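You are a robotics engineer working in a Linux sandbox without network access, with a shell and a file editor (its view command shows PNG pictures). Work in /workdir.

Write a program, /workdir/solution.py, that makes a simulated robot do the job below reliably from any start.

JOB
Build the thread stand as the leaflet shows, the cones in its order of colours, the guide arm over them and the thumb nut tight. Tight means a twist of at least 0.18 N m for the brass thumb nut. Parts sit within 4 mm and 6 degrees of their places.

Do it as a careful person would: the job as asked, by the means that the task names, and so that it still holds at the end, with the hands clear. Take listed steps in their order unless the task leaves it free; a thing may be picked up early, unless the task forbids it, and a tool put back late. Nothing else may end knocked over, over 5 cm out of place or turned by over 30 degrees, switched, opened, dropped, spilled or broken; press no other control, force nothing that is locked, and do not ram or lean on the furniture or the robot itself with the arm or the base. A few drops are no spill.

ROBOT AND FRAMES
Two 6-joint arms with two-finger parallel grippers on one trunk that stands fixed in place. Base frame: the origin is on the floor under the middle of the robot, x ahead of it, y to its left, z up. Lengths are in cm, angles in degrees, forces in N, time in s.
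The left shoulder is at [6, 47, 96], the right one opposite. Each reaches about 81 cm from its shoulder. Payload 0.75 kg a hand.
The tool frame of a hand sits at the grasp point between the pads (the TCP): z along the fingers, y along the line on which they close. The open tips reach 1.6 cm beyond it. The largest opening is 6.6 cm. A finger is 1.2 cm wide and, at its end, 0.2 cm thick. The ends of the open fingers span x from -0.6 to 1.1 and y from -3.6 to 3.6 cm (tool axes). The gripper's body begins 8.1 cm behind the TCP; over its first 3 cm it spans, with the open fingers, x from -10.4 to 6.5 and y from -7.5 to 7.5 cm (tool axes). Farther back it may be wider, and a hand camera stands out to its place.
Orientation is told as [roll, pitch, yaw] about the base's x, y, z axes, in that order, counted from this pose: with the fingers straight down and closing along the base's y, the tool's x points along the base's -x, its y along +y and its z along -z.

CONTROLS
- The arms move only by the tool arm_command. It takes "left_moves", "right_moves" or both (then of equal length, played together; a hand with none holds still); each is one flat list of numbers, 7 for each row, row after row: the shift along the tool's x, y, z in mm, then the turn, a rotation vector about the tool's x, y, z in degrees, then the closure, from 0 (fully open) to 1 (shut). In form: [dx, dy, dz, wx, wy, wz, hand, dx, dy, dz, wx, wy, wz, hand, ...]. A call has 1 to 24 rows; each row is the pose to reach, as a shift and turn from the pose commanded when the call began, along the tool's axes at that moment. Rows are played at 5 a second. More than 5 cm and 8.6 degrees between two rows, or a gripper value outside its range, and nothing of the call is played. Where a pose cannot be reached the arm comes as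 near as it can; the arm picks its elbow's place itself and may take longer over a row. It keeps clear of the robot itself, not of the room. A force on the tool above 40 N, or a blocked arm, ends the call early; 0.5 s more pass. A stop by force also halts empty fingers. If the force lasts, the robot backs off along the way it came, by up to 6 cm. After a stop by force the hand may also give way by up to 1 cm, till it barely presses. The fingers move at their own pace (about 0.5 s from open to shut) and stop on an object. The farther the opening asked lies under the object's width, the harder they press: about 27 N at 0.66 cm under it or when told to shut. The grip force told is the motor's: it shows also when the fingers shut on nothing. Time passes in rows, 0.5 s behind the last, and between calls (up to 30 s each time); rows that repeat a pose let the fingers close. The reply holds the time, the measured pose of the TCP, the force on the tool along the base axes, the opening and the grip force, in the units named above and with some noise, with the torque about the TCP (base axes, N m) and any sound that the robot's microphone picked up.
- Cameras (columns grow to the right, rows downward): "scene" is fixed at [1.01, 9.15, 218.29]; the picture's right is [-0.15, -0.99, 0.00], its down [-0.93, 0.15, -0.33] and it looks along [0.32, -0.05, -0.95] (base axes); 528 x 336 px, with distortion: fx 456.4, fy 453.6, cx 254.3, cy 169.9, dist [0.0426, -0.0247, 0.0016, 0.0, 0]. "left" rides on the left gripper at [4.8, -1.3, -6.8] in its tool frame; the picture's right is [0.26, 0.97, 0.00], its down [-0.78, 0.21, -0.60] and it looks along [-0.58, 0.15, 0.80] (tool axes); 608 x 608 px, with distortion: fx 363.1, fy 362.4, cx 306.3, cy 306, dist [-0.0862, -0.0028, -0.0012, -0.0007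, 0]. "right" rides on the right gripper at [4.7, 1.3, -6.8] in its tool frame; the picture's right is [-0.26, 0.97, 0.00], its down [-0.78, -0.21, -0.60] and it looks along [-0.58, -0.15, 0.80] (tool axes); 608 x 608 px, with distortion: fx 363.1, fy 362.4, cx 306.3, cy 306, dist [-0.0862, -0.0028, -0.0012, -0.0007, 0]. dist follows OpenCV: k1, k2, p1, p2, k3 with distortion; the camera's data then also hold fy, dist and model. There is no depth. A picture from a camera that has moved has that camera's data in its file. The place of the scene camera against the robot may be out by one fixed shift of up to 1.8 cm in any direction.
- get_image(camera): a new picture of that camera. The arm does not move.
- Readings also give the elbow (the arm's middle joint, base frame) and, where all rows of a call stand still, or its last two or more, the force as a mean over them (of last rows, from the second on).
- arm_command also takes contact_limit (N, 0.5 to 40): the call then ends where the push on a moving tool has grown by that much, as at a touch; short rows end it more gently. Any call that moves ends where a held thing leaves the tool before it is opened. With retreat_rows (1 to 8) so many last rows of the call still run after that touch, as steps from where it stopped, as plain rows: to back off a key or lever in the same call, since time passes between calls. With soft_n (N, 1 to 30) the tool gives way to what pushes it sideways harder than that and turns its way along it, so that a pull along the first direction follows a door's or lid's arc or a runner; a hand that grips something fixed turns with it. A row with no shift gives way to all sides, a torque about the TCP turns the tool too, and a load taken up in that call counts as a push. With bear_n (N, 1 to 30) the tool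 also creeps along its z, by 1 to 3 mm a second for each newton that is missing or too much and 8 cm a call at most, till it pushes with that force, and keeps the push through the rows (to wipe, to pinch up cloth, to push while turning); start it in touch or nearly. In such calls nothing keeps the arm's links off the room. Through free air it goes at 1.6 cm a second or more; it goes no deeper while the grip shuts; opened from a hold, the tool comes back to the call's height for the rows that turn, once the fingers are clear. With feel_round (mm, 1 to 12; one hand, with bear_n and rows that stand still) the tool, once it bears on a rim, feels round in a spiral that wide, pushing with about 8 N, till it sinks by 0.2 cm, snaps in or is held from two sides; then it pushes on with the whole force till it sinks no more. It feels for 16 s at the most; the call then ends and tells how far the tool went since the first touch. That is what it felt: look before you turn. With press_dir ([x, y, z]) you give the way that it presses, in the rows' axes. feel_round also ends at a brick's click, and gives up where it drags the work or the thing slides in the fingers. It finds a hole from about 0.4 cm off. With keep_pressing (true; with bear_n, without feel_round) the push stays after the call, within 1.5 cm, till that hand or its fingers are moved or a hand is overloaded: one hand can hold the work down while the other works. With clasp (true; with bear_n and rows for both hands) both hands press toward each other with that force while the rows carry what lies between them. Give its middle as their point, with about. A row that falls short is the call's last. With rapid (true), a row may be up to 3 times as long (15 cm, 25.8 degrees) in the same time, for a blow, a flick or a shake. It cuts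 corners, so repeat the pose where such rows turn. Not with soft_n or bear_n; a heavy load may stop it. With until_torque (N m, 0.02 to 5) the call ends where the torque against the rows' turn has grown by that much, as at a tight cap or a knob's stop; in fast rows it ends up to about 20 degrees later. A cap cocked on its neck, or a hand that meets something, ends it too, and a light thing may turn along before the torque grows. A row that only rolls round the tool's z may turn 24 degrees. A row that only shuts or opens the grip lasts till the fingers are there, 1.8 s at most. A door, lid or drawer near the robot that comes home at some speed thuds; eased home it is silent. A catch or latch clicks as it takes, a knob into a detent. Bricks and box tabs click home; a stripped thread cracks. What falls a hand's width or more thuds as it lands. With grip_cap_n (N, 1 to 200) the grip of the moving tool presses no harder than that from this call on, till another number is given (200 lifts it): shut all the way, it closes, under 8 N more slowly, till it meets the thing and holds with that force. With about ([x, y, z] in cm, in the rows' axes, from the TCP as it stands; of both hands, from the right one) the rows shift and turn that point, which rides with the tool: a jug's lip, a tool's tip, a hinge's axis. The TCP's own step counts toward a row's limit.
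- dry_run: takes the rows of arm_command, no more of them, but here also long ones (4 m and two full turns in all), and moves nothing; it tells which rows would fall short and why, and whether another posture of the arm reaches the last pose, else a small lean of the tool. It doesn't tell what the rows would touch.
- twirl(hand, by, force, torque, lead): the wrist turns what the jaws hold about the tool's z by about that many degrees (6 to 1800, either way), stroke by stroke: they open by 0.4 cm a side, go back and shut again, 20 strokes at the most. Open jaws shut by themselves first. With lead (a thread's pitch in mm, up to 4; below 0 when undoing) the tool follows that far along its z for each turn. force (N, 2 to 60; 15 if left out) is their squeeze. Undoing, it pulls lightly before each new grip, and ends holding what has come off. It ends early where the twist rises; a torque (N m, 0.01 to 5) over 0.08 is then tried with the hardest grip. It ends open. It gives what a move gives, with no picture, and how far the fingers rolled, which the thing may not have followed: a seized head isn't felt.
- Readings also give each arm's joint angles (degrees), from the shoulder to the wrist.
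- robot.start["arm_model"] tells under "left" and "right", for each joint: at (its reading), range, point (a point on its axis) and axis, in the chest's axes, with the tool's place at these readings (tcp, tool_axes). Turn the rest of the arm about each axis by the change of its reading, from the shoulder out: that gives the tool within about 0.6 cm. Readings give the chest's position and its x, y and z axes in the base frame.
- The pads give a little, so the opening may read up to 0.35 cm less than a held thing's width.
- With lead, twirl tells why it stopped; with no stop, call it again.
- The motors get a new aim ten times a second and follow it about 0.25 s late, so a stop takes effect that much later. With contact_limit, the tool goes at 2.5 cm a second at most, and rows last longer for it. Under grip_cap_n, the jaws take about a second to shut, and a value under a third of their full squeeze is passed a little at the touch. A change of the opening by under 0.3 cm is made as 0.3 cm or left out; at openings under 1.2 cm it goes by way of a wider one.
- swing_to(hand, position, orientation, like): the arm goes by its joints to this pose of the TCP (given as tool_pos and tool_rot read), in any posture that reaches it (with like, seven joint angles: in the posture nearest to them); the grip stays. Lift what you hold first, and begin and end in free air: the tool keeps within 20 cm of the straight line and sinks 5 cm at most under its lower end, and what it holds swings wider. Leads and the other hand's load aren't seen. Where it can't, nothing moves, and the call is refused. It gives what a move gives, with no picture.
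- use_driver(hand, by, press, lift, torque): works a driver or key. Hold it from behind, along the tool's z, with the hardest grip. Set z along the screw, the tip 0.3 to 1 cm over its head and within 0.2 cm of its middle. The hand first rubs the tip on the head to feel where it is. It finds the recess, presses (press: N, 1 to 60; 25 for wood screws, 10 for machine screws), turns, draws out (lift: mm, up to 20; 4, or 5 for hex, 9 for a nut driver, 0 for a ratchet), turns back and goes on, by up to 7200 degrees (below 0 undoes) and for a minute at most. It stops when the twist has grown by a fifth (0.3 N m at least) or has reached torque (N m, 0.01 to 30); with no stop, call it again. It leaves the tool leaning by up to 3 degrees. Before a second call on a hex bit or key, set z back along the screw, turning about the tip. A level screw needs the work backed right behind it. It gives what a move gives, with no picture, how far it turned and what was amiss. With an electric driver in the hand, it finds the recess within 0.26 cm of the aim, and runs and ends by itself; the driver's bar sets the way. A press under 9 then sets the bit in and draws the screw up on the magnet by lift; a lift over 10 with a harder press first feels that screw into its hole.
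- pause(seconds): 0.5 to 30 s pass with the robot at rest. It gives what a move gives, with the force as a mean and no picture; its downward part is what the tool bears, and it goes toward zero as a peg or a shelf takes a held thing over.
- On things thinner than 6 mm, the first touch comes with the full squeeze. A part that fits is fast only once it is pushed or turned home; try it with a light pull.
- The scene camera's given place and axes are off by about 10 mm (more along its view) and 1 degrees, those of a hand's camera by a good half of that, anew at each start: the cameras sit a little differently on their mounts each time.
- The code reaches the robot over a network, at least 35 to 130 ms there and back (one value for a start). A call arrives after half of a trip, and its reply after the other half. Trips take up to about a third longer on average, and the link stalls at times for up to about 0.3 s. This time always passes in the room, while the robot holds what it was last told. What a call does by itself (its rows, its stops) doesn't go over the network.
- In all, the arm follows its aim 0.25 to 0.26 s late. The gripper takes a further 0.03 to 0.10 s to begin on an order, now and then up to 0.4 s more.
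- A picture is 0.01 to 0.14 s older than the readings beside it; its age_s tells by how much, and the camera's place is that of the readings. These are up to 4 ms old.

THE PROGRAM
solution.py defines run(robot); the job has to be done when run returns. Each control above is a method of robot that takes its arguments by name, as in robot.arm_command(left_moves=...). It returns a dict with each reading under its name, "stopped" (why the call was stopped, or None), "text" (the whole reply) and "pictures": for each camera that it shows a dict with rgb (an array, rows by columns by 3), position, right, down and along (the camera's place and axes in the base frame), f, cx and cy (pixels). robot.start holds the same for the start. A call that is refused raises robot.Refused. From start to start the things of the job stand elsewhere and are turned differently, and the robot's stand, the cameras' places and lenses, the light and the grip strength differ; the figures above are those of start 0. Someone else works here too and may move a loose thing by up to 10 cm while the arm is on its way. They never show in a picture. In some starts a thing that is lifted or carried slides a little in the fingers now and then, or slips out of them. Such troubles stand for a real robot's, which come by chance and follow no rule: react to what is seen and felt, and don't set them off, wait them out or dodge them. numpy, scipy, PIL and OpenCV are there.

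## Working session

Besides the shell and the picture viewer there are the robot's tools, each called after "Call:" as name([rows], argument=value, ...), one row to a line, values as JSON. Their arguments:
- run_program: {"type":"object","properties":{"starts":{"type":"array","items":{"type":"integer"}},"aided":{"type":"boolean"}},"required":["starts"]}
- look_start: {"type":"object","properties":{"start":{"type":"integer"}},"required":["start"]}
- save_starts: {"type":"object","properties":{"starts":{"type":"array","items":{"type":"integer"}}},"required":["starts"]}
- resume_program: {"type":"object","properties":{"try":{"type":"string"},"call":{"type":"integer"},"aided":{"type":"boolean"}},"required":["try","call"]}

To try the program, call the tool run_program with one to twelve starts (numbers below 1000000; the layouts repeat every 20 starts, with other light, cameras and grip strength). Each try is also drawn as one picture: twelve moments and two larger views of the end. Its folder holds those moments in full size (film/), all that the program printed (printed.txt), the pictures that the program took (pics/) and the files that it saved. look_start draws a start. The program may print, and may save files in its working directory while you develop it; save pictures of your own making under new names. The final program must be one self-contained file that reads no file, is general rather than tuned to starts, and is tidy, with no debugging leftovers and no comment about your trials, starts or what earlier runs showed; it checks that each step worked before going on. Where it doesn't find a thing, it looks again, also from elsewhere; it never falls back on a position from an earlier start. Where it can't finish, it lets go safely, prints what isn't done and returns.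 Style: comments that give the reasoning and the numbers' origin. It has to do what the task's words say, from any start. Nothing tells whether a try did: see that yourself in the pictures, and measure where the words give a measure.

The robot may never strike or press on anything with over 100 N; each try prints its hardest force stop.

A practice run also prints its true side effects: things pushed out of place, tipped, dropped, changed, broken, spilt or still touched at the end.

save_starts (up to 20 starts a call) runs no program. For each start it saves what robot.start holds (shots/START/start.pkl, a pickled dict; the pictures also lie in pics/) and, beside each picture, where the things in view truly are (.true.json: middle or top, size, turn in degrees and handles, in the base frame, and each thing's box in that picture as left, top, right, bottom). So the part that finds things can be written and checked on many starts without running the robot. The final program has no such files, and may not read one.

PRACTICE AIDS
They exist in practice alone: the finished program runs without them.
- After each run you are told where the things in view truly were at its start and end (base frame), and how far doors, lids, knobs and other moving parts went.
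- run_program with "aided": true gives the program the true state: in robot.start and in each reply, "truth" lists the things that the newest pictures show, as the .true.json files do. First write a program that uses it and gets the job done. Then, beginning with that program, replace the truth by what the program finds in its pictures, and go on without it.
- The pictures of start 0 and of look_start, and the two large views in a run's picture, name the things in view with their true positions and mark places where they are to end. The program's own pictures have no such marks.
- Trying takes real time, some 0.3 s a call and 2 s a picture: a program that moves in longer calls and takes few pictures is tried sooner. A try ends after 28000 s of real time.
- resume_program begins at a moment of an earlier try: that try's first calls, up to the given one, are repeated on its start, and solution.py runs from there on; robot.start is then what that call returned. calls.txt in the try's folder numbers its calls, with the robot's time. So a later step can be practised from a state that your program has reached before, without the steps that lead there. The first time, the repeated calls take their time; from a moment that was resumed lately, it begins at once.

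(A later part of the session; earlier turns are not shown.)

```bash
cd /workdir; cat src/f_arm.py src/h_plan.py
```

```text
# ---------------------------------------------------------------------------------------------
# Moving an arm. The joints are soft and stick, so commands are worked out joint by joint.
# ---------------------------------------------------------------------------------------------

class Trouble(Exception):
    """A step didn't go as planned; whoever catches it looks again and starts that step anew."""


class Slipped(Trouble):
    """The part is no longer in the hand."""


class Refusal(Trouble):
    """The robot wouldn't take a call, and nothing has moved."""


OPEN = 6.6  # the largest opening


class Arm(ArmModel):
    def __init__(self, job, side):
        super().__init__(job.belief, job.robot.start, side)
        self.job = job
        self.load, self.load_width, self.grip, self.source = None, 0.0, None, None  # the part in hand, and how it was taken
        self.views = 0  # how often the hand's camera has seen that part sit as it does
        self.eyes = []  # the places to which its camera has been sent
        self.bias = np.zeros((2, 6))  # what this arm's friction adds to band(), going down and going up
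        self.way = np.zeros(6)  # the direction in which each joint last moved
        self.command, self.synced, self.closure = self.q + self.band(self.q, self.way), False, 0.0

    def band(self, q, way):
        """How far the command has to lead each joint (degrees) to move it `way`: gravity's sag and friction,
        as fitted to the readings of free moves. The shoulder's band alone is over 2 cm wide at the tool."""
        lever = self.kin.levers(q)
        sag = np.array([0, -0.07, -0.12, 0, -0.05, 0]) - np.array([0, 1.19, 0.36, 5.5, 2.5, 0]) * lever
        friction = np.array([0.15, 0.55 + 0.58 * abs(lever[1]), 0.42, 0.22, 0.25, 0.25])
        return sag + way * friction + self.bias[(way > 0).astype(int), np.arange(6)] * np.abs(way)

    def learn(self, before, free):
        """After a free move, what the joints that moved lag their command by is their band."""
        moved = (np.abs(self.q - before) > 0.15) & (np.sign(self.q - before) == self.way)
        miss = np.where(moved, self.command - self.q - self.band(self.q, self.way), 0)
        if not self.synced:
            self.command = self.command - miss
        elif free and abs(self.q[4]) > 8 and self.q[2] > 33 and np.abs(miss).max() < 1:  # a stretched arm doesn't keep to its command
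            self.bias[(self.way > 0).astype(int), np.arange(6)] += 0.4 * miss

    def steps(self, start, end, shift, turn):
        """Joint commands from one to another, so close that the tool goes at most so far (cm, degrees) between them."""
        twist = twist_between(self.kin.forward(start), self.kin.forward(end))
        count = max(np.linalg.norm(twist[:3]) / shift, np.linalg.norm(twist[3:]) / (turn * DEG), np.abs(end - start).max() / (2.5 * turn))
        return list(np.linspace(start, end, math.floor(count) + 2)[1:])

    def play(self, commands):
        """Run through joint commands, a row each (more where one would be too long), and give the reply."""
        commands = [step for a, b in zip([self.command] + commands, commands) for step in self.steps(a, b, 4.2, 7.8)]
        for first in range(0, len(commands), 24):
            start, rows = self.kin.forward(self.command), []
            for command in commands[first:first + 24]:
                step = inv(start) @ self.kin.forward(command)
                rows += [*step[:3, 3] * 10, *rotvec(step[:3, :3]) / DEG, self.closure]
            reply = self.job.call("arm_command", **{self.side + "_moves": [float(v) for v in rows]})
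            self.command = command
            if reply["stopped"]:
                self.stopped(reply)
        return reply

    def stopped(self, reply):
        """A call that ends early leaves the command near where the tool is; the next swing sets it anew."""
        self.command, self.synced = self.q + self.band(self.q, self.way), False
        self.check_grip()
        raise Trouble(f"the {self.side} arm was stopped: {reply['stopped']}")

    def check_grip(self):
        if self.load and self.width < self.load_width - min(0.6 * self.load_width, 0.8):
            raise Slipped(f"the {self.load.kind.name} slipped out of the {self.side} hand")

    def joints_along(self, A, B, like, splits=2):
        """The joints at pose B, led up to by those on the way from A where a joint has far to go."""
        q = self.joints_for(B, like)
        if q is not None and np.abs(q - like).max() < 14:
            return [q]
        if q is None or not splits:
            raise Trouble(f"the {self.side} arm can't follow the path")
        half = nudged(A, twist_between(A, B) / 2)
        first = self.joints_along(A, half, like, splits - 1)
        return first + self.joints_along(half, B, first[-1], splits - 1)

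    def follow(self, poses, free=True):
        """Lead the tool through true poses, one a row. A joint that has to turn round first gets a row in
        which only its command crosses the band, so that all joints start together and the path is straight."""
        before, path = self.q, [self.q]
        for A, B in zip([self.tool] + poses, poses):
            path += self.joints_along(A, B, path[-1])
        path, commands, command, way = np.array(path), [], self.command.copy(), self.way.copy()
        anchor = path[0].copy()  # where each joint is held by friction
        for k in range(1, len(path)):
            ahead = path[min(k + 2, len(path) - 1)] - anchor
            moving = np.abs(ahead) > 0.025
            turned = moving & (np.sign(ahead) != way)
            way = np.where(moving, np.sign(ahead), way)
            if turned[1]:
                commands.append(np.where(moving, anchor + self.band(anchor, 0.9 * way), command))
            command = np.where(moving, path[k] + self.band(path[k], way), command)
            anchor = np.where(moving, way * np.maximum(way * path[k], way * anchor), anchor)
            commands.append(command)
        self.way = way
        reply = self.play(commands + commands[-1:])
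        self.learn(before, free)
        return reply

    def line(self, goal, speed=8.0, free=True):
        """Go straight to a true pose at `speed` cm a second."""
        start = self.tool
        twist = twist_between(start, goal)
        rows = math.ceil(max(np.linalg.norm(twist[:3]) / (speed / 5), np.linalg.norm(twist[3:]) / (4 * DEG), 1))
        return self.follow([nudged(start, twist * k / rows) for k in range(1, rows + 1)], free)

    def rise(self, height, speed=5.0, free=False):
        """Go straight up. An arm that is too stretched for it also tips the hand toward level, which brings the wrist nearer."""
        for tip in (0, 2, 5, 9, 14):
            goal = raised(self.tool @ pose(None, PAD) @ pose(rot([0, -tip * DEG, 0])) @ pose(None, -PAD), height)
            if allowed(self, self.joints_for(goal)):
                return self.line(goal, speed, free=free)

    def miss(self, goal, point=(0, 0, 0)):
        """The twist that still parts the tool from a goal, told at a point of the tool's frame."""
        at = pose(None, point)
        return twist_between(self.tool @ at, goal @ at)

    def sparing(self, goal, point):
        """The goal or, where the shoulder would have to turn round for a small step, the nearest pose without it.
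        Crossing the shoulder's band shakes the other joints, and the wrist can put the point in place as well."""
        weights = np.array([1, 1, 0.4, 5, 5, 5])  # a degree of lean counts like 0.09 cm
        slope, miss = carried(self.kin.jacobian(self.q), self.tool[:3, :3] @ point), self.miss(goal, point)
        if not -0.6 < np.linalg.solve(slope, miss)[1] * self.way[1] < 0:
            return goal
        slope[:, 1] = 0
        step = np.linalg.lstsq(slope * weights[:, None], miss * weights, rcond=None)[0]
        return self.true_pose(self.q + step) if np.linalg.norm((miss - slope @ step) * weights) < 0.08 else goal

    def settle(self, goal, within=0.1, point=(0, 0, 0), speed=8.0, tries=4):
        """Go to a pose, and correct by the readings. Height counts less: it is the loosest and matters least.
        Where a correction gains little, friction is higher than reckoned, and the next one aims beyond the goal."""
        aim, last = goal, np.inf
        for _ in range(tries):
            self.line(self.sparing(aim, point), speed)
            miss = np.linalg.norm(self.miss(goal, point) * [1, 1, 0.4, 8, 8, 8])
            if miss < within:
                return
            if 0.7 * last < miss < 0.6:
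                aim = nudged(aim, 0.7 * self.miss(goal))
            last = miss

    def swing_command(self, q, start):
        way = np.where(np.abs(q - start) > 0.05, np.sign(q - start), self.way)
        return q + self.band(q, way), way

    def swing(self, q, splits=3):
        """Go by the joints. A swing that the robot refuses as a whole is asked for in halves."""
        before = self.q
        command, way = self.swing_command(q, before)
        if self.synced and min(before[2], q[2]) < 42 and min(before[4], q[4]) > 10:
            # A stretched arm reads its own friction and inertia as a great force, so it goes slowly, in rows.
            self.way = way
            self.play(self.steps(self.command, command, 2.4, 6) + [command])
            return self.learn(before, False)
        T = self.kin.forward(command)
        try:
            reply = self.job.call("swing_to", hand=self.side, position=T[:3, 3].tolist(), orientation=to_rpy(T[:3, :3]).tolist(),
                                  like=np.insert(command, 2, 0).tolist())
        except Refusal:
            if not splits:
                raise
            self.swing((before + q) / 2, splits - 1)
            return self.swing(q, splits - 1)
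        self.command, self.way, self.synced = command, way, True
        if reply["stopped"]:
            self.stopped(reply)
        self.learn(before, False)

    @property
    def opening(self):
        return OPEN * (1 - self.closure)

    def set_opening(self, width):
        """The fingers take 0.5 s for their whole way and may start 0.5 s late: three rows and the call's tail."""
        closure = float(np.clip(1 - width / OPEN, 0, 1))
        if abs(closure - self.closure) > 0.01:
            self.closure = closure
            self.play([self.command] * 3)


# ---------------------------------------------------------------------------------------------
# Planning: which arm takes a part, by what grip, with what tilt and heading
# ---------------------------------------------------------------------------------------------

PAD = np.array([0.33, 0.0, 1.0])  # middle of the pads' ends in the tool's frame, 0.65 cm behind the tips
SLACK = 1.5  # how much wider than a part the fingers open round it


class Grip:
    """The pads' place on a part, its width there, and the hand's heading against the part (None: any)."""

    def __init__(self, point, width, facing=None, cost=0.0):
        self.point, self.width, self.facing, self.cost = np.array(point, float), width, facing, cost

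    def fits(self, width):
        return self.width - 0.55 < width < self.width + 0.3  # the pads give by up to 0.35 cm

    def tool(self, place, heading, tilt):
        R = grip_axes(heading, tilt)
        return pose(R, apply(place, self.point) - R @ PAD)


# The finger tips stay 0.3 cm above whatever lies under them. Tall parts are taken near the top, from
# where they hang straight; the guide arm as near to its hub and to its weight's middle as reach allows.
GRIPS = {
    SPINDLE: [Grip((0, 0, 8.2), 0.8)],
    DISH: [Grip((0, 0, 1.35), 2.0)],
    SLEEVE: [Grip((0, 0, 2.1), 2.95)],
    CONE: [Grip((0, 0, 7.4), 4.4)],
    NUT: [Grip((0, 0, 1.1), 2.74)],
    MAST: [Grip((0, 0, 17.6), 1.2, 0), Grip((0, 0, 20.1), 0.78, 0, 0.5)] + [Grip((0, 0, 21.7), 0.58, f, 2.0) for f in (30, 45, 60)],
    GUIDE: [Grip((-3.3, 0, 1.05), 1.2, f) for f in (0, 180)] + [Grip((0, 0, 1.2), 2.4, f, 0.3) for f in (0, 180)]
    + [Grip((-SOCKET_X, y, 1.05), 1.4, f, 0.5 + 0.15 * abs(y)) for y in (-5, -2.2, 2.2, 5) for f in (90, -90)],
}
TILTS = (0, 10, 20, 28, 36, 43, 50, 56, 64, 72)


class Seat:
    """Where a part is to go: `height` up the axis of a frame on its parent (of the room, without one).
    At each of the `entries`, the highest first, its foot has to find a hole or a peg."""

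    def __init__(self, parent, frame, height, *entries):
        self.parent, self.frame, self.height, self.entries = parent, frame, height, entries
        self.entry = max(entries, default=height)

    def at(self, height):
        return (self.parent.world if self.parent else np.eye(4)) @ self.frame @ pose(None, UP * height)

    @property
    def place(self):
        return self.at(self.height)

    def linked(self):
        return self.parent.frame(self.frame @ pose(None, UP * self.height))


class Stance:
    """A way to come straight down on a place with a grip."""

    def __init__(self, arm, grip, heading, tilt, joints, cost):
        self.arm, self.grip, self.heading, self.tilt, self.joints, self.cost = arm, grip, heading, tilt, joints, cost


def stance(arm, room, grip, place, heading, tilt, rise):
    """Judge one way to stand over a place, from the grip itself up to `rise`; None if it won't do."""
    tool, joints = grip.tool(place, heading, tilt), []
    for height in np.linspace(0, rise, math.ceil(rise / 3) + 1):
        joints.append(arm.joints_for(raised(tool, height), joints[-1] if joints else None))
        if not allowed(arm, joints[-1]):
            return None
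    joints = np.array(joints)
    straight, stretch = np.abs(joints[:, 4]).min(), joints[:, 2].min()
    # With the wrist nearly straight, two of its joints would have to whirl to keep the tool's axes.
    if straight < 9 or np.abs(np.diff(joints, axis=0)).max() > 22:
        return None
    gap = np.inf
    for q in joints:
        gap = min(gap, room.gap(arm, q, grip.width + SLACK, tips_low=True))
        if gap < 0.15:
            return None
    # Each term is about 1 where a stance begins to be a nuisance. With the elbow under 28 degrees, steps of a millimetre fail.
    cost = (tilt / 45) ** 2 + 3 * max(1.3 - gap, 0) ** 2 + max(45 - stretch, 0) ** 2 / 400 + max(28 - stretch, 0) / 2 + max(20 - straight, 0) / 12
    return Stance(arm, grip, heading, tilt, joints, cost + np.abs(joints[0, [3, 5]]).sum() / 250)


def best_stance(arm, room, kind, grip, place, tilt, rise):
    if grip.facing is None:
        headings = bearing(place[:3, 3] - arm.kin.shoulder) + np.arange(-100, 101, 12.5)
    else:
        headings = bearing(place[:3, 0]) + grip.facing + np.arange(0, 360, kind.symmetry)
    options = (stance(arm, room, grip, place, heading, tilt, rise) for heading in headings)
    return min(filter(None, options), key=lambda option: option.cost, default=None)


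def stances(arms, room, kind, place, seat=None):
    """The best stance over a place for each arm, grip and tilt that has one."""
    found = {}
    for arm, grip, tilt in itertools.product(arms, GRIPS[kind], TILTS):
        found[arm, grip, tilt] = best_stance(arm, room, kind, grip, place, tilt, max(hover(kind, grip), clearing(seat)))
    return {key: option for key, option in found.items() if option}


def best_carry(taking, giving):
    """The cheapest pair of stances that share arm, grip and tilt, so that the part stays upright."""
    pairs = [(taking[key].cost + giving[key].cost + key[1].cost, taking[key], giving[key]) for key in taking if key in giving]
    return min(pairs, key=lambda pair: pair[0], default=(np.inf, None, None))


def hover(kind, grip):
    """How far above its grip the hand waits, with the finger tips 2.8 cm over the part."""
    return kind.height - grip.point[2] + 3.5


def clearing(seat):
    """How far a part has to rise to be 2 cm clear of its seat."""
    return 2 + (seat.entry - seat.height if seat else 0)


def sweep(arm, room, grip, place, tilt):
    """The headings, highest first, through which a tilted hand can swing round an upright axis."""
    middle = bearing(place[:3, 3] - arm.kin.shoulder)

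    def within_reach(heading):
        joints = [arm.joints_for(raised(grip.tool(place, heading, tilt), height)) for height in (0, 1)]
        return all(allowed(arm, q) and q[2] > 28 and abs(q[4]) > 14 and room.gap(arm, q, grip.width + SLACK) > 1 for q in joints)

    sides = [list(itertools.takewhile(within_reach, middle + way * np.arange(0, 70, 3.5))) for way in (1, -1)]
    return np.array(sides[0][:0:-1] + sides[1])
```

```bash
cd /workdir; cat src/i_job.py
```

```text
# ---------------------------------------------------------------------------------------------
# The robot's skills: looking, travelling, taking a part and putting it on its seat
# ---------------------------------------------------------------------------------------------

# Tool poses of the left arm (x, y, z, heading, tilt), mirrored for the right one. They are high enough to
# clear anything in the kit, cover the bench between them, and differ enough to show the joints' errors.
LOOKOUTS = [(33, 8, 34, -10, -8), (36, 10, 30, -12, 20), (28, 24, 32, -40, 5), (32, 27, 36, 5, -12), (48, 30, 35, 0, -5),
            (50, 24, 33, -85, -10)]
PARKING = (22, 34, 34, -25, 0)
RODS = (SPINDLE, MAST)


def loose_in_hand(thing, grip, slide, turn):
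    """The doubt of a held part: it can slide between the pads and turn about their axis, but hardly else."""
    lever = carried(np.eye(6), -thing.place[:3, :3] @ grip.point)
    sideways, awry = min(slide / 3, 0.04), min(turn / 3, 0.5 + turn / 15)
    return lever @ spread([slide, sideways, slide], [awry, turn, awry]) @ lever.T


def aim_within(thing):
    """A cone's bore is wide; the chamfers that lead the other parts are 0.1 cm."""
    return 0.25 if thing.kind is CONE else 0.08


class Hands:
    def __init__(self, robot):
        self.robot, self.belief, self.rng = robot, Belief(), np.random.default_rng(1)
        self.arms = [Arm(self, "left"), Arm(self, "right")]
        self.scene = Scene(self.belief, self.arms)
        self.watcher = None  # the idle arm, while its camera is on the seat that the other one serves
        self.part = None  # the part that a hand has last reached for

    def call(self, control, **arguments):
        try:
            reply = getattr(self.robot, control)(**arguments)
        except self.robot.Refused as refusal:
            raise Refusal(f"{control} was refused: {refusal}")
        for arm in self.arms:
            arm.take_readings(reply)
        return reply

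    def other(self, arm):
        return self.arms[arm is self.arms[0]]

    def look(self, *arms):
        """All pictures are taken before any is worked on, since the joints creep meanwhile."""
        arms = [arm for arm in arms if arm]
        pictures = [self.robot.get_image(camera=arm.side)["pictures"][arm.side] for arm in arms]
        shots = [self.scene.develop(arm, picture) for arm, picture in zip(arms, pictures)]
        for shot in shots:
            self.scene.take_in(shot)
        return shots

    def sees(self, thing, *arms):
        return any(thing in shot.seen for shot in self.look(*arms))

    def posture(self, arm, x, y, z, heading, tilt):
        side = 1 if arm.side == "left" else -1
        return arm.joints_for(pose(grip_axes(side * heading, tilt), [x, side * y, z]))

    def room_for(self, arm, but=()):
        other = self.other(arm)
        return Room(self.scene, but, arm_balls(other, other.q, other.width))

    def travel(self, arm, q, ask_for_room=True):
        """Go to a posture by a clear way. If there is none, or the arm is stopped, the other one makes room."""
        if not allowed(arm, q):
            raise Trouble(f"the {arm.side} arm doesn't reach there")
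        for last in (False, True):
            try:
                path = route(arm, q, self.room_for(arm), self.rng)
                if path is None:
                    raise Trouble(f"no clear way for the {arm.side} arm")
                for waypoint in path:
                    if np.abs(waypoint - arm.q).max() > 0.3 or not arm.synced:
                        arm.swing(waypoint)
                return
            except Trouble as trouble:
                if last or isinstance(trouble, Slipped):
                    raise
            if ask_for_room and not self.other(arm).load:
                self.park(self.other(arm), False)

    def park(self, arm, ask_for_room=True):
        self.travel(arm, self.posture(arm, *PARKING), ask_for_room)

    def viewpoints(self, arm, targets, room, screens, across=None, distances=(19, 25, 33), dips=(12, 25, 40, 60), anew=False):
        """Postures from which the arm's camera sees the target points, the best first. Seen at a right angle
        to the level direction `across`, they show just what another camera can't tell: the depth."""
        middle, found = np.mean(targets, 0), []
        radial = bearing(middle - arm.kin.shoulder)
        for heading, dip, distance in itertools.product(radial + np.arange(-90, 91, 15), dips, distances):
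            # The camera looks 36 degrees above the fingers; the targets go 10 degrees below its axis,
            # where the fingers hide nothing.
            R = grip_axes(heading, 90 - dip - 36 + 10)
            ray = rz(bearing(R @ arm.seat[:3, 2])) @ rot([0, dip * DEG, 0])[:, 0]
            eye = middle - distance * ray
            q = arm.joints_for(pose(R, eye - R @ arm.seat[:3, 3]))
            if allowed(arm, q) and abs(q[4]) > 8:  # with a straight wrist, the robot may split the roll another way
                cost = distance / 15 + abs(dip - 25) / 50 + abs(heading - radial) / 200
                if across is not None:
                    cost += 1.2 / max(abs(math.sin((bearing(ray) - bearing(across)) * DEG)), 0.2)
                if anew:
                    cost += sum(2 for before in arm.eyes[-4:] if angle(middle - before, ray) < 20)
                found.append((cost + 6 * hidden_by(screens, eye, np.array(targets)).mean(), q))
        found.sort(key=lambda option: option[0])
        return (q for _, q in found if room.gap(arm, q, OPEN) > 2)

    def take_up(self, arm, viewpoints):
        """Go to the first of the viewpoints that can be reached."""
        for q in itertools.islice(viewpoints, 5):
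            try:
                self.travel(arm, q)
            except Slipped:
                raise
            except Trouble:
                continue
            arm.set_opening(OPEN)
            arm.eyes.append(apply(arm.tool, arm.seat[:3, 3]))
            return True
        return False

    def look_at(self, arm, targets, **options):
        screens = [(thing.kind.shape, thing.world, 0.2) for thing in self.scene.things
                   if np.linalg.norm(thing.world[:2, 3] - np.mean(targets, 0)[:2]) > 1.5]
        if self.take_up(arm, self.viewpoints(arm, targets, self.room_for(arm), screens, **options)):
            return self.look(arm)[0]
        return None

    def post_watcher(self, thing, seat, giving, postures=(), across=None):
        """Put the idle arm where it sees the part meet its seat from the side, clear of the other's postures.
        With `across`, it goes to a new place, from where that direction shows."""
        arm, watcher = giving.arm, self.other(giving.arm)
        room = Room(self.scene, (), np.vstack([arm_balls(arm, q, 4.0) for q in [arm.q, *postures, *giving.joints[[0, -1]]]]
                                              + [outline_balls(thing.kind, seat.at(h))[::4] for h in (seat.height, seat.entry + 2)]))
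        tool = giving.grip.tool(seat.at(seat.entry), giving.heading, giving.tilt)
        targets = [seat.at(seat.entry + h)[:3, 3] for h in (-1.5, 0, 0.8, thing.kind.height / 4)]
        screens = [(HAND, tool, 0.5)] + [(other.kind.shape, other.world, 0.2) for other in self.scene.things
                                         if other not in (thing, seat.parent, *self.touched_at(seat))]
        anew, across = across is not None, rz(giving.heading)[:, 0] if across is None else across
        if seat.parent and self.take_up(watcher, self.viewpoints(watcher, targets, room, screens, across, anew=anew)):
            self.watcher = watcher
        else:
            self.watcher = None
            self.park(watcher)

    def touched_at(self, seat):
        """The rod that a seat is on, with all that is on it already."""
        on_a_rod = seat and seat.parent and seat.parent.kind in RODS
        return [seat.parent] + self.scene.riders(seat.parent) if on_a_rod else []

    def room_at(self, seat, but=(), to_come=()):
        """What a hand has to keep clear of at a seat: of all that is on its rod, only the guide arm's bar."""
        touched = self.touched_at(seat)
        bars = [(CROSS_BAR, thing.place) for thing in touched if thing.kind is GUIDE and thing not in but]
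        return Room(self.scene, [*touched, *but], to_come=[*to_come, *bars])

    def take(self, thing, stance):
        """Come down on a part, looking again on the way in case it has been moved, grip it and lift it."""
        arm, grip, kind = stance.arm, stance.grip, thing.kind
        planned, lift = thing.place.copy(), max(clearing(thing.seat), 3.0)
        self.part, arm.grip = thing, grip

        def goal(height):
            turned = wrapped(bearing(thing.place[:3, 0]) - bearing(planned[:3, 0])) if kind.symmetry else 0
            return raised(grip.tool(thing.place, stance.heading + turned, stance.tilt), height)

        def check(doubt):
            if not thing.seat:
                thing.loosen(spread([doubt, doubt, 0], [0, 0, 5 * doubt * bool(kind.symmetry)]))
            if not self.sees(thing, arm):
                thing.misses += 1
            if thing.misses or np.linalg.norm(apply(thing.place, grip.point) - apply(planned, grip.point)) > 0.8:
                raise Trouble(f"the {kind.name} isn't where it was")

        top = max(hover(kind, grip), clearing(thing.seat) * bool(self.touched_at(thing.seat)))
        self.travel(arm, arm.joints_for(goal(top)))
        arm.set_opening(grip.width + SLACK)
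        check(0.15)
        arm.line(goal(hover(kind, grip) - 2.2))
        check(0.03)
        arm.settle(goal(0), 0.15, PAD, speed=5)
        check(0.03)
        if np.linalg.norm(arm.miss(goal(0), PAD)[:3]) > 0.25:
            arm.settle(goal(0), 0.2, PAD)
        arm.set_opening(0)
        if not grip.fits(arm.width):
            raise Trouble(f"the fingers shut to {arm.width:.1f} cm on the {kind.name}")
        held = inv(arm.tool) @ thing.place
        held[1, 3] -= apply(held, grip.point)[1]  # the fingers centre it
        arm.load, arm.load_width, arm.source = thing, arm.width, thing.seat
        thing.place, thing.holder, thing.seat = held, arm, None
        self.belief.renew(thing.slot, loose_in_hand(thing, grip, 0.1, 0.9 if kind in RODS else 1.5))
        arm.views = 0
        arm.rise(lift)
        self.check_load(arm)

    def check_load(self, arm, watcher=None, slide=0.0, turn=0.0):
        """Measure how the part sits in the hand, where it may have slid and turned by about so much (cm, degrees),
        or by more if the pictures say so. The watcher's view goes first: it is the more telling one."""
        thing, grip = arm.load, arm.grip
        arm.check_grip()
        thing.loosen(loose_in_hand(thing, grip, max(slide, 0.015), max(turn, 0.1)))
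        shots = self.look(arm, watcher)[::-1]
        jumps = [loose_in_hand(thing, grip, *jump) for jump in ((0.2, 3), (0.6, 9))]
        arm.views = 1 if self.scene.has_jumped(shots, thing, jumps) or slide else arm.views + 1
        # The hand's own camera sees the part the same way each time, errors included, so that tells ever less.
        for _ in range(2):
            if any([self.scene.measure(shot, thing, worth=arm.views ** -2.0 if shot.arm is arm else 1.0) for shot in shots]):
                return
            thing.loosen(loose_in_hand(thing, grip, 1.0, 18))
            arm.views = 1
        raise Trouble(f"the {thing.kind.name} can't be made out in the {arm.side} hand")

    def blind_side(self, thing, seat):
        """The largest level doubt of a part's foot against its seat, as a vector (cm)."""
        slope = held_against(thing.frame, lambda: seat.parent.frame(seat.frame @ pose(None, UP * seat.entry)))()[1][:2]
        values, vectors = np.linalg.eigh(slope @ self.belief.cov @ slope.T)
        return np.r_[vectors[:, 1] * math.sqrt(values[1]), 0]

    def tool_over(self, seat, stance, height, aside=(0, 0, 0)):
        """The tool's pose that puts the part in hand on the seat's axis, turned as the stance has it."""
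        thing, target = stance.arm.load, seat.at(height)
        turned = target[:3, :3].T @ grip_axes(stance.heading, stance.tilt) @ thing.place[:3, :3]
        yaw = math.degrees(math.atan2(turned[1, 0] - turned[0, 1], turned[0, 0] + turned[1, 1]))
        if thing.kind.symmetry:
            yaw -= wrapped(yaw, thing.kind.symmetry)
        return pose(None, aside) @ target @ pose(rz(yaw)) @ inv(thing.place)

    def offset(self, thing, seat):
        """A part's foot in the seat's frame, and the angle between their axes."""
        relative = inv(seat.at(0)) @ thing.world
        return relative[:3, 3], angle(relative[:3, 2], UP)

    def skew(self, thing):
        """How far a part is turned against the base (degrees)."""
        return wrapped(bearing(thing.place[:3, 0]) - bearing(self.scene.one(BASE).place[:3, 0]), thing.kind.symmetry) if thing.kind.symmetry else 0

    def line_up(self, seat, stance, height, aside):
        arm, foot = stance.arm, stance.arm.load.place[:3, 3]
        for _ in range(3):
            arm.settle(self.tool_over(seat, stance, height, aside), aim_within(arm.load), foot, speed=4, tries=3)
            self.check_load(arm, self.watcher)
            miss = arm.miss(self.tool_over(seat, stance, height, aside), foot)
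            if np.linalg.norm(miss[:2]) < aim_within(arm.load) and np.linalg.norm(miss[3:5]) < 1.2 * DEG:
                return

    def watch_anew(self, seat, stance):
        """Move the watcher to where it shows what the pictures so far have told least."""
        arm = stance.arm
        self.post_watcher(arm.load, seat, stance, across=self.blind_side(arm.load, seat))
        self.check_load(arm, self.watcher)

    def feel_after(self, seat, arm):
        """Where the part's foot has got to in the seat's frame, after a touch that may have shifted both."""
        if self.touched_at(seat):
            self.scene.jostle(seat.parent)
        self.check_load(arm, self.watcher, 0.05, 0.5)
        return self.offset(arm.load, seat)[0]

    def stir(self, seat, stance, height, shift=0.35, lean=1.2):
        """Under a light push, lead the part twice round its place, by up to `shift` cm and `lean` degrees.
        That slips it off a rim or a ledge, and frees it where it binds."""
        arm, goal = stance.arm, self.tool_over(seat, stance, height)
        foot = pose(None, arm.load.place[:3, 3])
        twists = [min(k / 2, (16 - k) / 2, 1) * np.r_[shift * rz(45 * k)[:, 0], lean * DEG * (rz(-45 * k)[:, 0] + UP * math.sin(k))]
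                  for k in range(17)]
        arm.follow([nudged(goal @ foot, twist) @ inv(foot) for twist in twists], free=False)

    def enter(self, seat, stance, entry):
        """Thread the part onto its seat. The arm gives about 1 cm for 7 N, so a miss only presses lightly.
        After two misses the aim goes round the place that the cameras tell, in case they are a little out."""
        arm, thing = stance.arm, stance.arm.load
        depth, enough = min(0.9, entry - seat.height + 0.3), min(0.45, 0.6 * (entry - seat.height))
        for misses, turn in enumerate((0, 0, 0, 180, 90, 270)):
            if misses == 1 or (misses == 0 and np.linalg.norm(self.blind_side(thing, seat)) > 1.2 * aim_within(thing)):
                self.watch_anew(seat, stance)
            aside = rz(turn) @ unit(self.blind_side(thing, seat)) * 1.6 * aim_within(thing) * (misses > 1)
            self.line_up(seat, stance, entry + 0.45, aside)
            arm.line(self.tool_over(seat, stance, entry - depth, aside), speed=2, free=False)
            for stirred in (False, True):
                foot = self.feel_after(seat, arm)
                if np.linalg.norm(foot[:2]) > 0.8:  # no part gets down beside its seat nearer than 1 cm
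                    break
                if foot[2] < entry - enough:
                    return
                if not stirred:
                    self.stir(seat, stance, entry - depth)
            arm.rise(entry + 1.0 - foot[2], speed=3)
        raise Trouble(f"the {thing.kind.name} won't go onto its seat")

    def let_go(self, arm, seat):
        """Open the fingers. The part drops by what it still lacked, and settles within its play."""
        thing, arm.load = arm.load, None
        place, link = thing.frame()
        lacking, tilt = place[2, 3] - seat.place[2, 3], 2.5 if thing.kind is GUIDE else 1.0
        doubt = spread([0.1, 0.1, 0.1 + abs(lacking) / 2], [tilt, tilt, tilt * bool(thing.kind.symmetry)])
        thing.move_to(raised(place, -lacking), link, doubt)
        thing.seat = seat if seat.parent else None
        arm.set_opening(arm.grip.width + SLACK)
        if self.touched_at(seat):
            self.scene.jostle(seat.parent)

    def put(self, seat, stance):
        """Put the part in hand on a seat and let go; tells whether it shows there. Once it is threaded on, it is
        let go even if it binds, since it is mostly the hand that cocks it."""
        arm, thing = stance.arm, stance.arm.load
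        self.travel(arm, arm.joints_for(self.tool_over(seat, stance, seat.entry + 2)))
        self.check_load(arm, self.watcher, 0.04, 0.4)
        for entry in seat.entries:
            self.enter(seat, stance, entry)
        for press in (0.8, 1.3, None):  # cm: up to 9 N
            arm.line(self.tool_over(seat, stance, seat.height - 0.2), speed=4, free=False)
            height = self.feel_after(seat, arm)[2]
            if height < seat.height + 0.2 or not press:
                break
            self.stir(seat, stance, height - press)
        self.let_go(arm, seat)
        arm.rise(max(hover(thing.kind, stance.grip), clearing(seat)), speed=8, free=True)
        return self.sees(thing, arm, self.watcher)
```

```bash
cd /workdir; cat src/e_scene.py
```

```text
# ---------------------------------------------------------------------------------------------
# The scene: finding things, and keeping track of them from picture to picture
# ---------------------------------------------------------------------------------------------

CELL = 0.4  # cm; the maps of the bench cover what the arms can reach in front of the robot
GRID = np.stack(np.meshgrid(np.arange(18, 86, CELL), np.arange(-66, 60, CELL), indexing="ij"), -1)
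# For each kind that is found by its colour: how many there are, and the height at which it is widest.
SOUGHT = {BASE: (1, 1.0), RACK: (1, 2.2), CONE: (3, 4.0), DISH: (3, 0.5), SLEEVE: (3, 1.6), GUIDE: (1, 0.8), NUT: (1, 0.9)}
# How far a fitted outline may be off because the model is simpler than the thing (cm, degrees).
ROUGHNESS = {LEAFLET: spread(0.06, 0.15), CONE: spread(0.05, 0.4), RACK: spread(0.04, 0.2)}
FINE = spread(0.015, 0.08)
IN_A_HOLE = spread(0.03, [0.6, 0.6, 1.5])  # 0.3 mm of play in a hole 3 cm deep


def hue_of(tones):
    """Log colours without their brightness, as directions."""
    return unit(tones - tones.mean(-1, keepdims=True) + 1e-9)


def footprint(kind, yaw, grow=0.0):
    """The kind's solids from above as a mask on the grid's cells, with its origin in the middle."""
    half = int((np.linalg.norm(kind.shape.points[:, :2], axis=1).max() + 2.5) / CELL)
    cells = np.stack(np.meshgrid(*[np.arange(-half, half + 1) * CELL] * 2, indexing="ij"), -1) @ rz(yaw)[:2, :2]
    gaps = [np.linalg.norm(np.maximum(np.abs(cells - frame[:2, 3]) - size[:2], 0), axis=2) - size[3] for frame, size in kind.solids]
    return (np.min(gaps, 0) <= grow).astype(np.float32)


class Shot:
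    """A picture with the arm that took it, and what it showed."""

    def __init__(self, arm, view):
        self.arm, self.view, self.fits = arm, view, {}
        self.seen, self.missed = set(), set()

    @property
    def camera(self):
        return self.arm.tool @ self.arm.camera_seat()

    def pixels(self, points):
        return self.view.lens.project(apply(inv(self.camera), points))


class Scene:
    def __init__(self, belief, arms):
        self.belief, self.arms, self.things = belief, arms, []
        self.rng = np.random.default_rng(0)
        self.bench_colour, self.leaflet_hues = {}, None
        self.bare = np.zeros(GRID.shape[:2], bool)  # cells that have been seen as bare bench
        heights = np.ix_([arm.slot.start + 8 for arm in arms], [arm.slot.start + 8 for arm in arms])
        belief.cov[heights] += BENCH_HEIGHT_DOUBT ** 2

    def all(self, kind):
        return [thing for thing in self.things if thing.kind is kind]

    def one(self, kind):
        return max(self.all(kind), key=lambda thing: thing.sightings, default=None)

    def count(self, kind):
        """How many things of a kind are accounted for."""
        return len(self.all(kind)) - len(self.strays(kind))

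    def strays(self, kind):
        """Loose things that were gone when last looked for, or that only one picture has shown."""
        return [thing for thing in self.all(kind) if (thing.misses or thing.sightings < 2) and not thing.seat and not thing.holder]

    def add(self, kind, place, doubt, link=None):
        self.things.append(Thing(self.belief, kind, place, doubt, link))
        return self.things[-1]

    def unknown_solids(self):
        """What isn't modelled is given a wide berth: the wall behind the leaflet, and the gear that lies
        beyond the rack's end, which is lower than 12 cm."""
        leaflet, rack, solids = self.one(LEAFLET), self.one(RACK), []
        if leaflet:
            solids.append(cuboid(21, 60, -150, 150, 0, 100, pose(None, leaflet.place[:3, 3])))
        if rack:
            solids.append(cuboid(5, 40, -80, -19, 0, 12, pose(None, rack.place[:3, 3])))
        return solids

    def riders(self, thing):
        return [other for other in self.things if other.seat and other.seat.parent is thing]

    def jostle(self, rod):
        """A rod that has been touched may lean by its play (0.8 degrees), and takes along what is on it."""
        link = self.belief.blank().T
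        for thing in [rod] + self.riders(rod):
            link[thing.slot] = carried(np.eye(6), thing.place[:3, 3] - apply(rod.place, 1.5 * UP))
            thing.loosen(spread(0.02, [0.5, 0.5, 1.0 * bool(thing.kind.symmetry)]) * (thing is not rod))
        self.belief.cov += link @ spread(0, [0.4, 0.4, 1.5 * bool(rod.kind.symmetry)]) @ link.T

    def bed(self, rod):
        """A rod that is home has its foot in the middle of its hole's floor."""
        seat = rod.seat
        relation = held_against(rod.frame, lambda: seat.parent.frame(seat.frame))
        self.belief.absorb(relation, pose(rod.place[:3, :3], seat.place[:3, 3]), np.diag([600.0] * 3 + [0.0] * 3), np.zeros(6))

    def screens(self, shot, but=()):
        """All that can hide a thing. Margins cover what is rough in the hands' shapes and places."""
        screens = [(thing.kind.shape, thing.world, 0.03) for thing in self.things if thing not in but]
        for arm in self.arms:
            own = arm is shot.arm
            screens += [(shape, place, 0.08 if own else 0.35) for shape, place in arm.fingers(arm.tool)]
            screens += [] if own else [(HAND, arm.tool, 0.5)]
        return screens

    def develop(self, arm, picture):
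        """Make a shot of a picture: find the bench's colour in it, and mask the fingers."""
        arm.read_picture(picture)
        shot = Shot(arm, View(picture))
        view = shot.view
        ground = ring(GRID[::4, ::4].reshape(-1, 2), 0)
        ground = ground[(ground[:, 0] > 25) & (ground[:, 0] < 60) & (np.abs(ground[:, 1]) < 35)]
        ground = ground[view.inside(shot.pixels(ground))]
        ground = ground[~hidden_by(self.screens(shot), shot.camera[:3, 3], ground)]
        if len(ground) > 30:
            colours = pick(view.rgb, shot.pixels(ground)[None])[0]
            colours = colours[(colours.min(1) > 0.75 * colours.max(1)) & (colours.min(1) > 60)]
            if len(colours) > 30:
                self.bench_colour[arm] = np.median(colours, 0)
        view.bench_colour = self.bench_colour.get(arm, view.bench_colour)
        if arm.seatings < 3 and arm.width > 6:
            arm.seatings += self.seat_camera(shot)
            view.maps.clear()
        for shape, place in arm.fingers(arm.tool):
            for _, _, corners in shape.pieces:
                between = np.vstack([corners + s * (np.roll(corners, 4, 0) - corners) for s in (0, 0.25, 0.5)])
                cv2.fillConvexPoly(view.free, cv2.convexHull(shot.pixels(apply(place, between)).astype(np.int32)), 0)
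        view.free = cv2.erode(view.free, np.ones((7, 7)))
        return shot

    def fit(self, shot, frame, shape, paint, screens, roughness):
        """Fit a shape at `frame`; gives the fit and a function that takes it into the belief."""
        relation = held_against(frame, shot.arm.camera_frame)
        place, slope = relation()
        fit = Fit(shot.view, shot.camera, shape, paint, place, slope @ self.belief.cov @ slope.T + roughness, screens, self.rng)

        def accept(worth=1.0):
            damping = worth * np.linalg.inv(np.eye(6) + fit.information @ roughness)
            self.belief.absorb(relation, fit.place, damping @ fit.information, damping @ fit.pull)

        return fit, accept

    def seat_camera(self, shot):
        """The open fingers, in the camera's own picture, tell how it sits on the hand."""
        shape = Shape()
        for tip, side in zip(FINGER_TIPS, (1, -1)):
            shape.loft(np.reshape(tip.pieces[0][2], (2, 4, 3)) + [0, side * shot.arm.width / 2, 0], skip=(0,))
        fit, accept = self.fit(shot, shot.arm.frame, shape, "black", [], spread(0.06, 0.4))
        shot.fits["fingers"] = fit
        if fit.support > 0.6 and fit.contrast > 0.6:
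            accept()
            return True
        return False

    def fit_thing(self, shot, thing, screens):
        return self.fit(shot, thing.frame, thing.kind.shape, thing.kind.paint, screens, ROUGHNESS.get(thing.kind, FINE))

    def has_jumped(self, shots, thing, jumps):
        """Grant the least of the `jumps`, each a doubt, with which the thing fits clearly better in some picture."""
        def fits(jump):
            thing.loosen(jump)
            found = [self.fit_thing(shot, thing, self.screens(shot, [thing]))[0] for shot in shots]
            thing.loosen(-jump)
            return found

        best, granted = fits(0), None
        for jump in jumps:
            if all(fit.support > 0.6 and fit.surprise < 3 for fit in best if fit.in_view):
                break
            wider = fits(jump)
            if any(new.support > 0.5 and (new.evidence > 1.2 * old.evidence + 1.5 or old.surprise > 4) for old, new in zip(best, wider)):
                best, granted = wider, jump
        if granted is not None:
            thing.loosen(granted)
        return granted is not None

    def measure(self, shot, thing, strict=False, worth=1.0):
        """Look for a thing where it is expected. A thing that is new has to show more plainly."""
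        kind = thing.kind
        screens = self.screens(shot, [thing] + [stray for stray in self.strays(kind) if strict and stray.misses])
        fit, accept = self.fit_thing(shot, thing, screens)
        shot.fits[thing] = fit
        if strict:
            plain = fit.support > 0.55 and fit.contrast > (0.3 if kind is LEAFLET else 0.45) and fit.share > 0.55
            plain = plain and (kind in (BASE, LEAFLET) or self.stands_free(thing, fit.place))
        else:
            # A thing in a hand is known to be there, and the hand's shadow may take its colour away.
            vouched = fit.contrast > 0.4 or not kind.paint or (thing.holder and fit.in_view and fit.blur < 8)
            plain = fit.support > (0.4 if vouched else 0.5)
        # A wide search finds a few edges anywhere; it has to rest on a good part of the thing, or on a close view.
        if plain and fit.surprise < 5 and (fit.blur < 8 or fit.share > 0.3 or fit.edges.weight.sum() > 35):
            accept(worth)
            shot.seen.add(thing)
            thing.sightings, thing.misses = thing.sightings + 1, 0
            if kind is CONE:
                thing.hue = thing.hue + self.hue_at(shot, apply(thing.world, np.outer(np.arange(2, 7.5, 0.5), UP)), screens)
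            return True
        if fit.in_view and fit.share > 0.55:
            shot.missed.add(thing)
            thing.misses += 1
        return False

    def stands_free(self, thing, place):
        """No thing can be where another one is."""
        others = Room(self, [other for other in self.things if other is thing or other.misses], surroundings=False)
        points = apply(place, thing.kind.shape.points[::3])
        return np.quantile(others.distances(np.c_[points, np.zeros(len(points))]), 0.1) > 0.05

    @staticmethod
    def hue_at(shot, points, screens):
        """The sum of the hues at those of the points that are in plain view."""
        px = shot.pixels(points)
        plain = shot.view.inside(px) & ~hidden_by(screens, shot.camera[:3, 3], points)
        return plain @ hue_of(pick(shot.view.balanced(), px[None])[0])

    def track(self, shot):
        """Big fixed things go first: they pin the camera down, which narrows the search for the rest."""
        order = {BASE: 0, RACK: 1, LEAFLET: 3, SPINDLE: 4, MAST: 4}
        for thing in sorted(self.things, key=lambda thing: order.get(thing.kind, 2)):
            if not thing.holder:
                self.measure(shot, thing)

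    def from_above(self, shot, height, image):
        """An image laid onto the level plane at a height, and where that plane is in plain view."""
        px = shot.pixels(np.dstack([GRID, np.full(GRID.shape[:2], height)]))
        return pick(image, px), pick(shot.view.free, px) * shot.view.inside(px)

    def guesses(self, shot, kind):
        """Poses at which a patch of the kind's colour has about its footprint, the best first."""
        height = SOUGHT[kind][1]
        paint, clear = self.from_above(shot, height, shot.view.paint(kind.paint))
        cells = np.argwhere(clear * paint > 0.2)
        known = [(thing.kind.shape, thing.world, 0.3) for thing in self.things if thing.seat or thing.holder or not thing.misses]
        taken = cells[hidden_by(known, shot.camera[:3, 3], ring(GRID[tuple(cells.T)], height))]
        clear[tuple(taken.T)] = 0
        evidence = (2 * paint - 1) * clear
        yaws = np.arange(0, kind.symmetry or 1, 6)
        scores = []
        for yaw in yaws:
            inner, outer = footprint(kind, yaw, -0.3 * (not kind.symmetry)), footprint(kind, yaw, 2.2) - footprint(kind, yaw, 0.9)
            scores.append(cv2.filter2D(evidence, -1, 0.6 * inner / inner.sum() - 0.4 * outer / outer.sum(), borderType=cv2.BORDER_CONSTANT))
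        scores, found = np.array(scores), []
        while len(found) < SOUGHT[kind][0] + 3 and scores.max() > 0.4:
            k, i, j = np.unravel_index(scores.argmax(), scores.shape)
            found.append(pose(rz(yaws[k]), [*GRID[i, j], 0]))
            near = np.linalg.norm(GRID - GRID[i, j], axis=2) < max(kind.shape.radius * 0.8, 2)
            scores[np.abs(wrapped(yaws - yaws[k])) < 40] *= ~near
        return found

    def discover(self, shot, kind):
        """Add the things of a kind that this picture shows and that aren't known yet."""
        for guess in self.guesses(shot, kind):
            if len(self.all(kind)) == SOUGHT[kind][0] and not set(self.strays(kind)) - shot.seen:
                break
            # The guess was made through this camera, so it shares the camera's errors.
            camera, slope = shot.arm.camera_frame()
            link = carried(slope, guess[:3, 3] - camera[:3, 3])
            ray = guess[:3, 3] - camera[:3, 3]
            link[:2] -= np.outer(ray[:2] / ray[2], link[2])
            link[2:5] = 0
            link[5] *= bool(kind.symmetry)
            reach = 0.4 + 0.2 * kind.shape.radius
            self.try_out(shot, kind, guess, spread([reach, reach, 0.01], [0.1, 0.1, 5 * bool(kind.symmetry)]), link)

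    def try_out(self, shot, kind, place, doubt, link):
        """Test a guess. If all of its kind are known already, it is the nearest one that went missing."""
        trial = self.add(kind, place, doubt, link)
        found = self.measure(shot, trial, strict=True)
        if found and len(self.all(kind)) <= SOUGHT.get(kind, (1,))[0]:
            return
        self.things.remove(trial)
        shot.missed.discard(trial)
        shot.seen.discard(trial)
        if found:
            thing = min((stray for stray in self.strays(kind) if stray not in shot.seen),
                        key=lambda stray: (not stray.misses, np.linalg.norm(stray.place[:3, 3] - trial.place[:3, 3])))
            turn = wrapped(bearing(thing.place[:3, 0]) - bearing(trial.place[:3, 0]))
            thing.move_to(*trial.frame(pose(rz(turn - wrapped(turn, kind.symmetry or 360)))), np.zeros((6, 6)))
            thing.hue, shot.fits[thing] = trial.hue, shot.fits[trial]
            shot.seen.add(thing)
            shot.missed.discard(thing)
            for rider in self.riders(thing):
                rider.move_to(*rider.seat.linked(), IN_A_HOLE)
        self.belief.drop_last()

    def map_bench(self, shot):
        """Note where the picture shows bare bench: grey, and neither much lighter nor darker than the rest."""
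        tone, clear = self.from_above(shot, 0.0, shot.view.balanced())
        self.bare |= (clear > 0.9) & (np.ptp(tone, axis=2) < 0.09) & (tone.mean(2) > -0.35) & (tone.mean(2) < 0.12)

    def take_in(self, shot):
        """All that is done with any picture: track what is known, and look for what is missing."""
        self.track(shot)
        for kind, (count, _) in SOUGHT.items():
            if (kind is BASE or self.all(BASE)) and self.count(kind) < count:
                self.discover(shot, kind)
            if kind is BASE and self.all(BASE) and not self.all(LEAFLET):
                # The leaflet stands behind the base, facing the robot.
                place, link = self.one(BASE).frame(pose(None, [11, 0, 0]))
                self.try_out(shot, LEAFLET, place, spread([2.5, 6, 0.01], [0.1, 0.1, 2.5]), link)
        if self.all(BASE):
            self.map_bench(shot)
        if self.leaflet_hues is None and self.one(LEAFLET) in shot.seen:
            self.read_leaflet(shot)

    def read_leaflet(self, shot):
        """The cones are the three big patches of colour in the drawing of the finished stand, lower left."""
        left, up = np.meshgrid(np.arange(18, 3, -0.1), np.arange(8, 1.5, -0.1))
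        leaflet = self.one(LEAFLET)
        points = apply(leaflet.place @ LEAFLET_FACE, np.dstack([0 * left, left, up]))
        px = shot.pixels(points)
        if not (shot.view.inside(px).all() and pick(shot.view.free, px).min() > 0.5) or hidden_by(
                self.screens(shot, [leaflet]), shot.camera[:3, 3], points[::8, ::8].reshape(-1, 3)).any():
            return
        tone = pick(shot.view.balanced(), px)
        tone -= np.median(tone, (0, 1))  # the paper's own tint
        mask = cv2.erode((np.ptp(tone, axis=2) > 0.45).astype(np.uint8), np.ones((3, 3)))
        _, labels, stats, middles = cv2.connectedComponentsWithStats(mask)
        areas = np.r_[stats[1:, cv2.CC_STAT_AREA], 0, 0, 0, 0]
        largest = np.argsort(-areas)[:4]
        if areas[largest[2]] > max(100, 2 * areas[largest[3]]):  # 1 square cm; a drawn cone has about 3
            patches = sorted(largest[:3] + 1, key=lambda label: middles[label, 0])
            self.leaflet_hues = [unit(hue_of(tone[labels == label]).sum(0)) for label in patches]
```

```bash
cd /workdir; ls runs | tail -20; grep -nE "STROKE|STOPPED|TROUBLE|PRINT|SPANNER|gripped|SLACK" runs/029_start103/dbg.txt | cut -c1-220 | tail -70
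```

```text
024_start53
025_start53
026_start53
026_start60
027_start44
027_start53
028_start100
028_start103
028_start105
028_start106
028_start112
028_start114
028_start115
028_start116
028_start118
028_start119
029_start103
029_start105
029_start106
029_start116
337:   gripped #358 [-0.01  0.09  0.01]
339:STROKE #363 0      gap 0.29 [0.06 0.01 0.04 0.04] z-0.01 (-76.0, [60.3, 0.0, 96.8], [-1.0])
344:   gripped #366 [ 0.12  0.03 -0.12]
346:STROKE #371 0      gap 0.28 [-0.    0.01  0.02  0.07] z-0.15 (-122.0, [60.2, 0.0, 96.8], [0.0])
351:   gripped #374 [-0.11 -0.13 -0.33]
353:STROKE #379 0      gap 0.27 [0.05 0.   0.03 0.06] z-0.43 (-171.0, [60.2, 0.0, 96.8], [0.0])
358:   gripped #382 [-0.07 -0.05 -0.12]
360:STROKE #387 0      gap 0.25 [ 0.02  0.02 -0.01  0.03] z-0.14 (140.0, [60.2, 0.0, 96.8], [0.0])
365:   gripped #390 [-0.    0.08 -0.18]
367:STROKE #395 0      gap 0.23 [0.02 0.02 0.04 0.08] z-0.18 (92.0, [60.3, 0.0, 96.7], [0.0])
372:   gripped #398 [-0.16  0.05 -0.05]
374:STROKE #403 0      gap 0.22 [0.04 0.01 0.01 0.05] z-0.08 (42.0, [60.2, 0.0, 96.7], [0.0])
379:   gripped #406 [-0.05  0.04 -0.04]
381:STROKE #411 0      gap 0.20 [0.05 0.01 0.02 0.03] z-0.04 (-4.0, [60.2, 0.0, 96.7], [0.0])
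386:   gripped #414 [-0.06  0.05 -0.1 ]
388:STROKE #419 0      gap 0.19 [ 0.06 -0.    0.01  0.08] z-0.15 (-54.0, [60.3, 0.1, 96.7], [0.0])
393:   gripped #422 [-0.09  0.03 -0.06]
395:STROKE #427 0      gap 0.18 [0.08 0.   0.04 0.02] z-0.12 (-102.0, [60.2, 0.0, 96.7], [0.0])
400:   gripped #430 [ 0.04  0.06 -0.11]
402:STROKE #435 0      gap 0.17 [ 0.05 -0.03  0.02  0.07] z-0.13 (-150.0, [60.2, 0.0, 96.7], [0.0])
407:   gripped #438 [ 0.04  0.13 -0.05]
409:STROKE #443 0      gap 0.15 [-0.    0.02  0.04  0.09] z-0.05 (161.0, [60.2, 0.0, 96.7], [0.0])
414:   gripped #446 [-0.    0.04  0.01]
416:STROKE #451 0      gap 0.14 [ 0.06  0.   -0.09  0.08] z-0.04 (114.0, [60.2, 0.0, 96.7], [0.0])
421:   gripped #454 [-0.05 -0.05  0.11]
423:STROKE #460 0 firm gap 0.12 [0.56 0.11 0.08 0.01] z-0.11 (65.0, [60.4, 0.0, 96.6], [1.0])
431:   gripped #464 [-0.04 -0.02 -0.11]
433:STROKE #469 0      gap 0.10 [0.02 0.01 0.05 0.02] z-0.19 (16.0, [60.4, 0.0, 96.6], [-2.0])
438:   gripped #472 [-0.09 -0.17 -0.01]
440:STROKE #477 0      gap 0.09 [0.   0.02 0.01 0.06] z-0.03 (-31.0, [60.3, 0.0, 96.6], [-1.0])
445:   gripped #480 [-0.09  0.1  -0.04]
447:STROKE #485 0      gap 0.07 [0.08 0.01 0.02 0.08] z-0.04 (-80.0, [60.3, 0.0, 96.6], [0.0])
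452:   gripped #488 [-0.   -0.08 -0.02]
454:STROKE #493 0      gap 0.06 [0.07 0.02 0.04 0.07] z0.03 (-128.0, [60.2, 0.0, 96.6], [0.0])
459:   gripped #496 [-0.02 -0.04 -0.02]
461:STROKE #501 0      gap 0.05 [ 0.08  0.01 -0.03 -0.17] z-0.02 (-177.0, [60.2, 0.1, 96.6], [0.0])
466:   gripped #504 [0.05 0.09 0.16]
468:STROKE #509 0      gap 0.04 [ 0.04  0.03 -0.02  0.07] z0.18 (134.0, [60.3, 0.0, 96.6], [-1.0])
473:   gripped #512 [-0.    0.01  0.25]
475:STROKE #517 0      gap 0.02 [-0.14  0.01  0.03  0.04] z0.26 (88.0, [60.2, 0.0, 96.5], [0.0])
483:   gripped #523 [ 0.01 -0.02 -0.12]
485:STROKE #528 0      gap 0.02 [0.04 0.02 0.05 0.06] z-0.34 (38.0, [60.3, 0.0, 96.5], [0.0])
490:   gripped #531 [-0.12  0.    0.15]
492:STROKE #536 0      gap 0.00 [0.07 0.04 0.04 0.07] z0.15 (-10.0, [60.2, 0.0, 96.5], [-1.0])
497:   gripped #539 [-0.05 -0.04 -0.16]
499:STROKE #544 0      gap -0.01 [ 0.05 -0.01  0.02  0.08] z-0.13 (-59.0, [60.2, 0.0, 96.5], [-1.0])
504:   gripped #547 [ 0.02 -0.03 -0.15]
506:STROKE #552 0      gap -0.02 [0.07 0.06 0.18 0.05] z-0.14 (-93.0, [60.4, 0.0, 96.5], [0.0])
511:   gripped #555 [ 0.04  0.08 -0.22]
512:STOPPED stopped in row 3 (right hand): the held thing left the tool; the commanded pose is now the measured one
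513:TROUBLE in turn_to 560 Trouble the right arm was stopped: stopped in row 3 (right hand): the held thing left the tool; the commanded pose is now the measured one
514:PRINT #560 the right arm was stopped: stopped in row 3 (right hand): the held thing left the tool; the commanded pose is now the measured one
520:SPANNER right 50 [65.62 53.37 41.12 28.87 16.62]
533:   gripped #587 [-0.1   0.08 -0.03]
535:STROKE #593 0 firm gap -0.02 [0.25 0.36 0.22 0.14] z-0.07 (-117.0, [60.2, 0.0, 96.5], [-1.0])
543:   gripped #597 [-0.03  0.03 -0.22]
544:STOPPED stopped in row 3 (right hand): the held thing left the tool; the commanded pose is now the measured one
545:TROUBLE in turn_to 601 Trouble the right arm was stopped: stopped in row 3 (right hand): the held thing left the tool; the commanded pose is now the measured one
546:PRINT #601 the right arm was stopped: stopped in row 3 (right hand): the held thing left the tool; the commanded pose is now the measured one
551:SPANNER left 50 [-16.14 -28.39 -40.64 -52.89 -65.14]
563:   gripped #626 [-0.04  0.07  0.22]
565:STROKE #632 0 firm gap -0.02 [0.38 0.12 0.31 0.26] z-0.07 (-123.0, [60.4, 0.0, 96.5], [-1.0])
573:   gripped #636 [-0.02  0.12  0.  ]
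575:STROKE #642 0 firm gap -0.01 [0.42 0.15 0.27 0.27] z-0.05 (-124.0, [60.4, 0.0, 96.5], [-2.0])
583:   gripped #646 [-0.12 -0.02 -0.19]
585:STROKE #652 0 firm gap 0.01 [0.34 0.17 0.23 0.31] z-0.21 (-125.0, [60.4, 0.0, 96.5], [-1.0])
593:   gripped #656 [ 0.12 -0.01 -0.1 ]
595:STROKE #662 0 firm gap 0.00 [0.46 0.19 0.07 0.29] z-0.13 (-126.0, [60.3, 0.0, 96.5], [-2.0])
600:PRINT #665 the thumb nut holds a twist of 0.34 N m
616:PRINT #673 ['spindle: 0 of 3 in place', 'dish: 0 of 3 in place', 'sleeve: 0 of 3 in place', 'cone: 0 of 3 in place'] -1.5764050883586265
```

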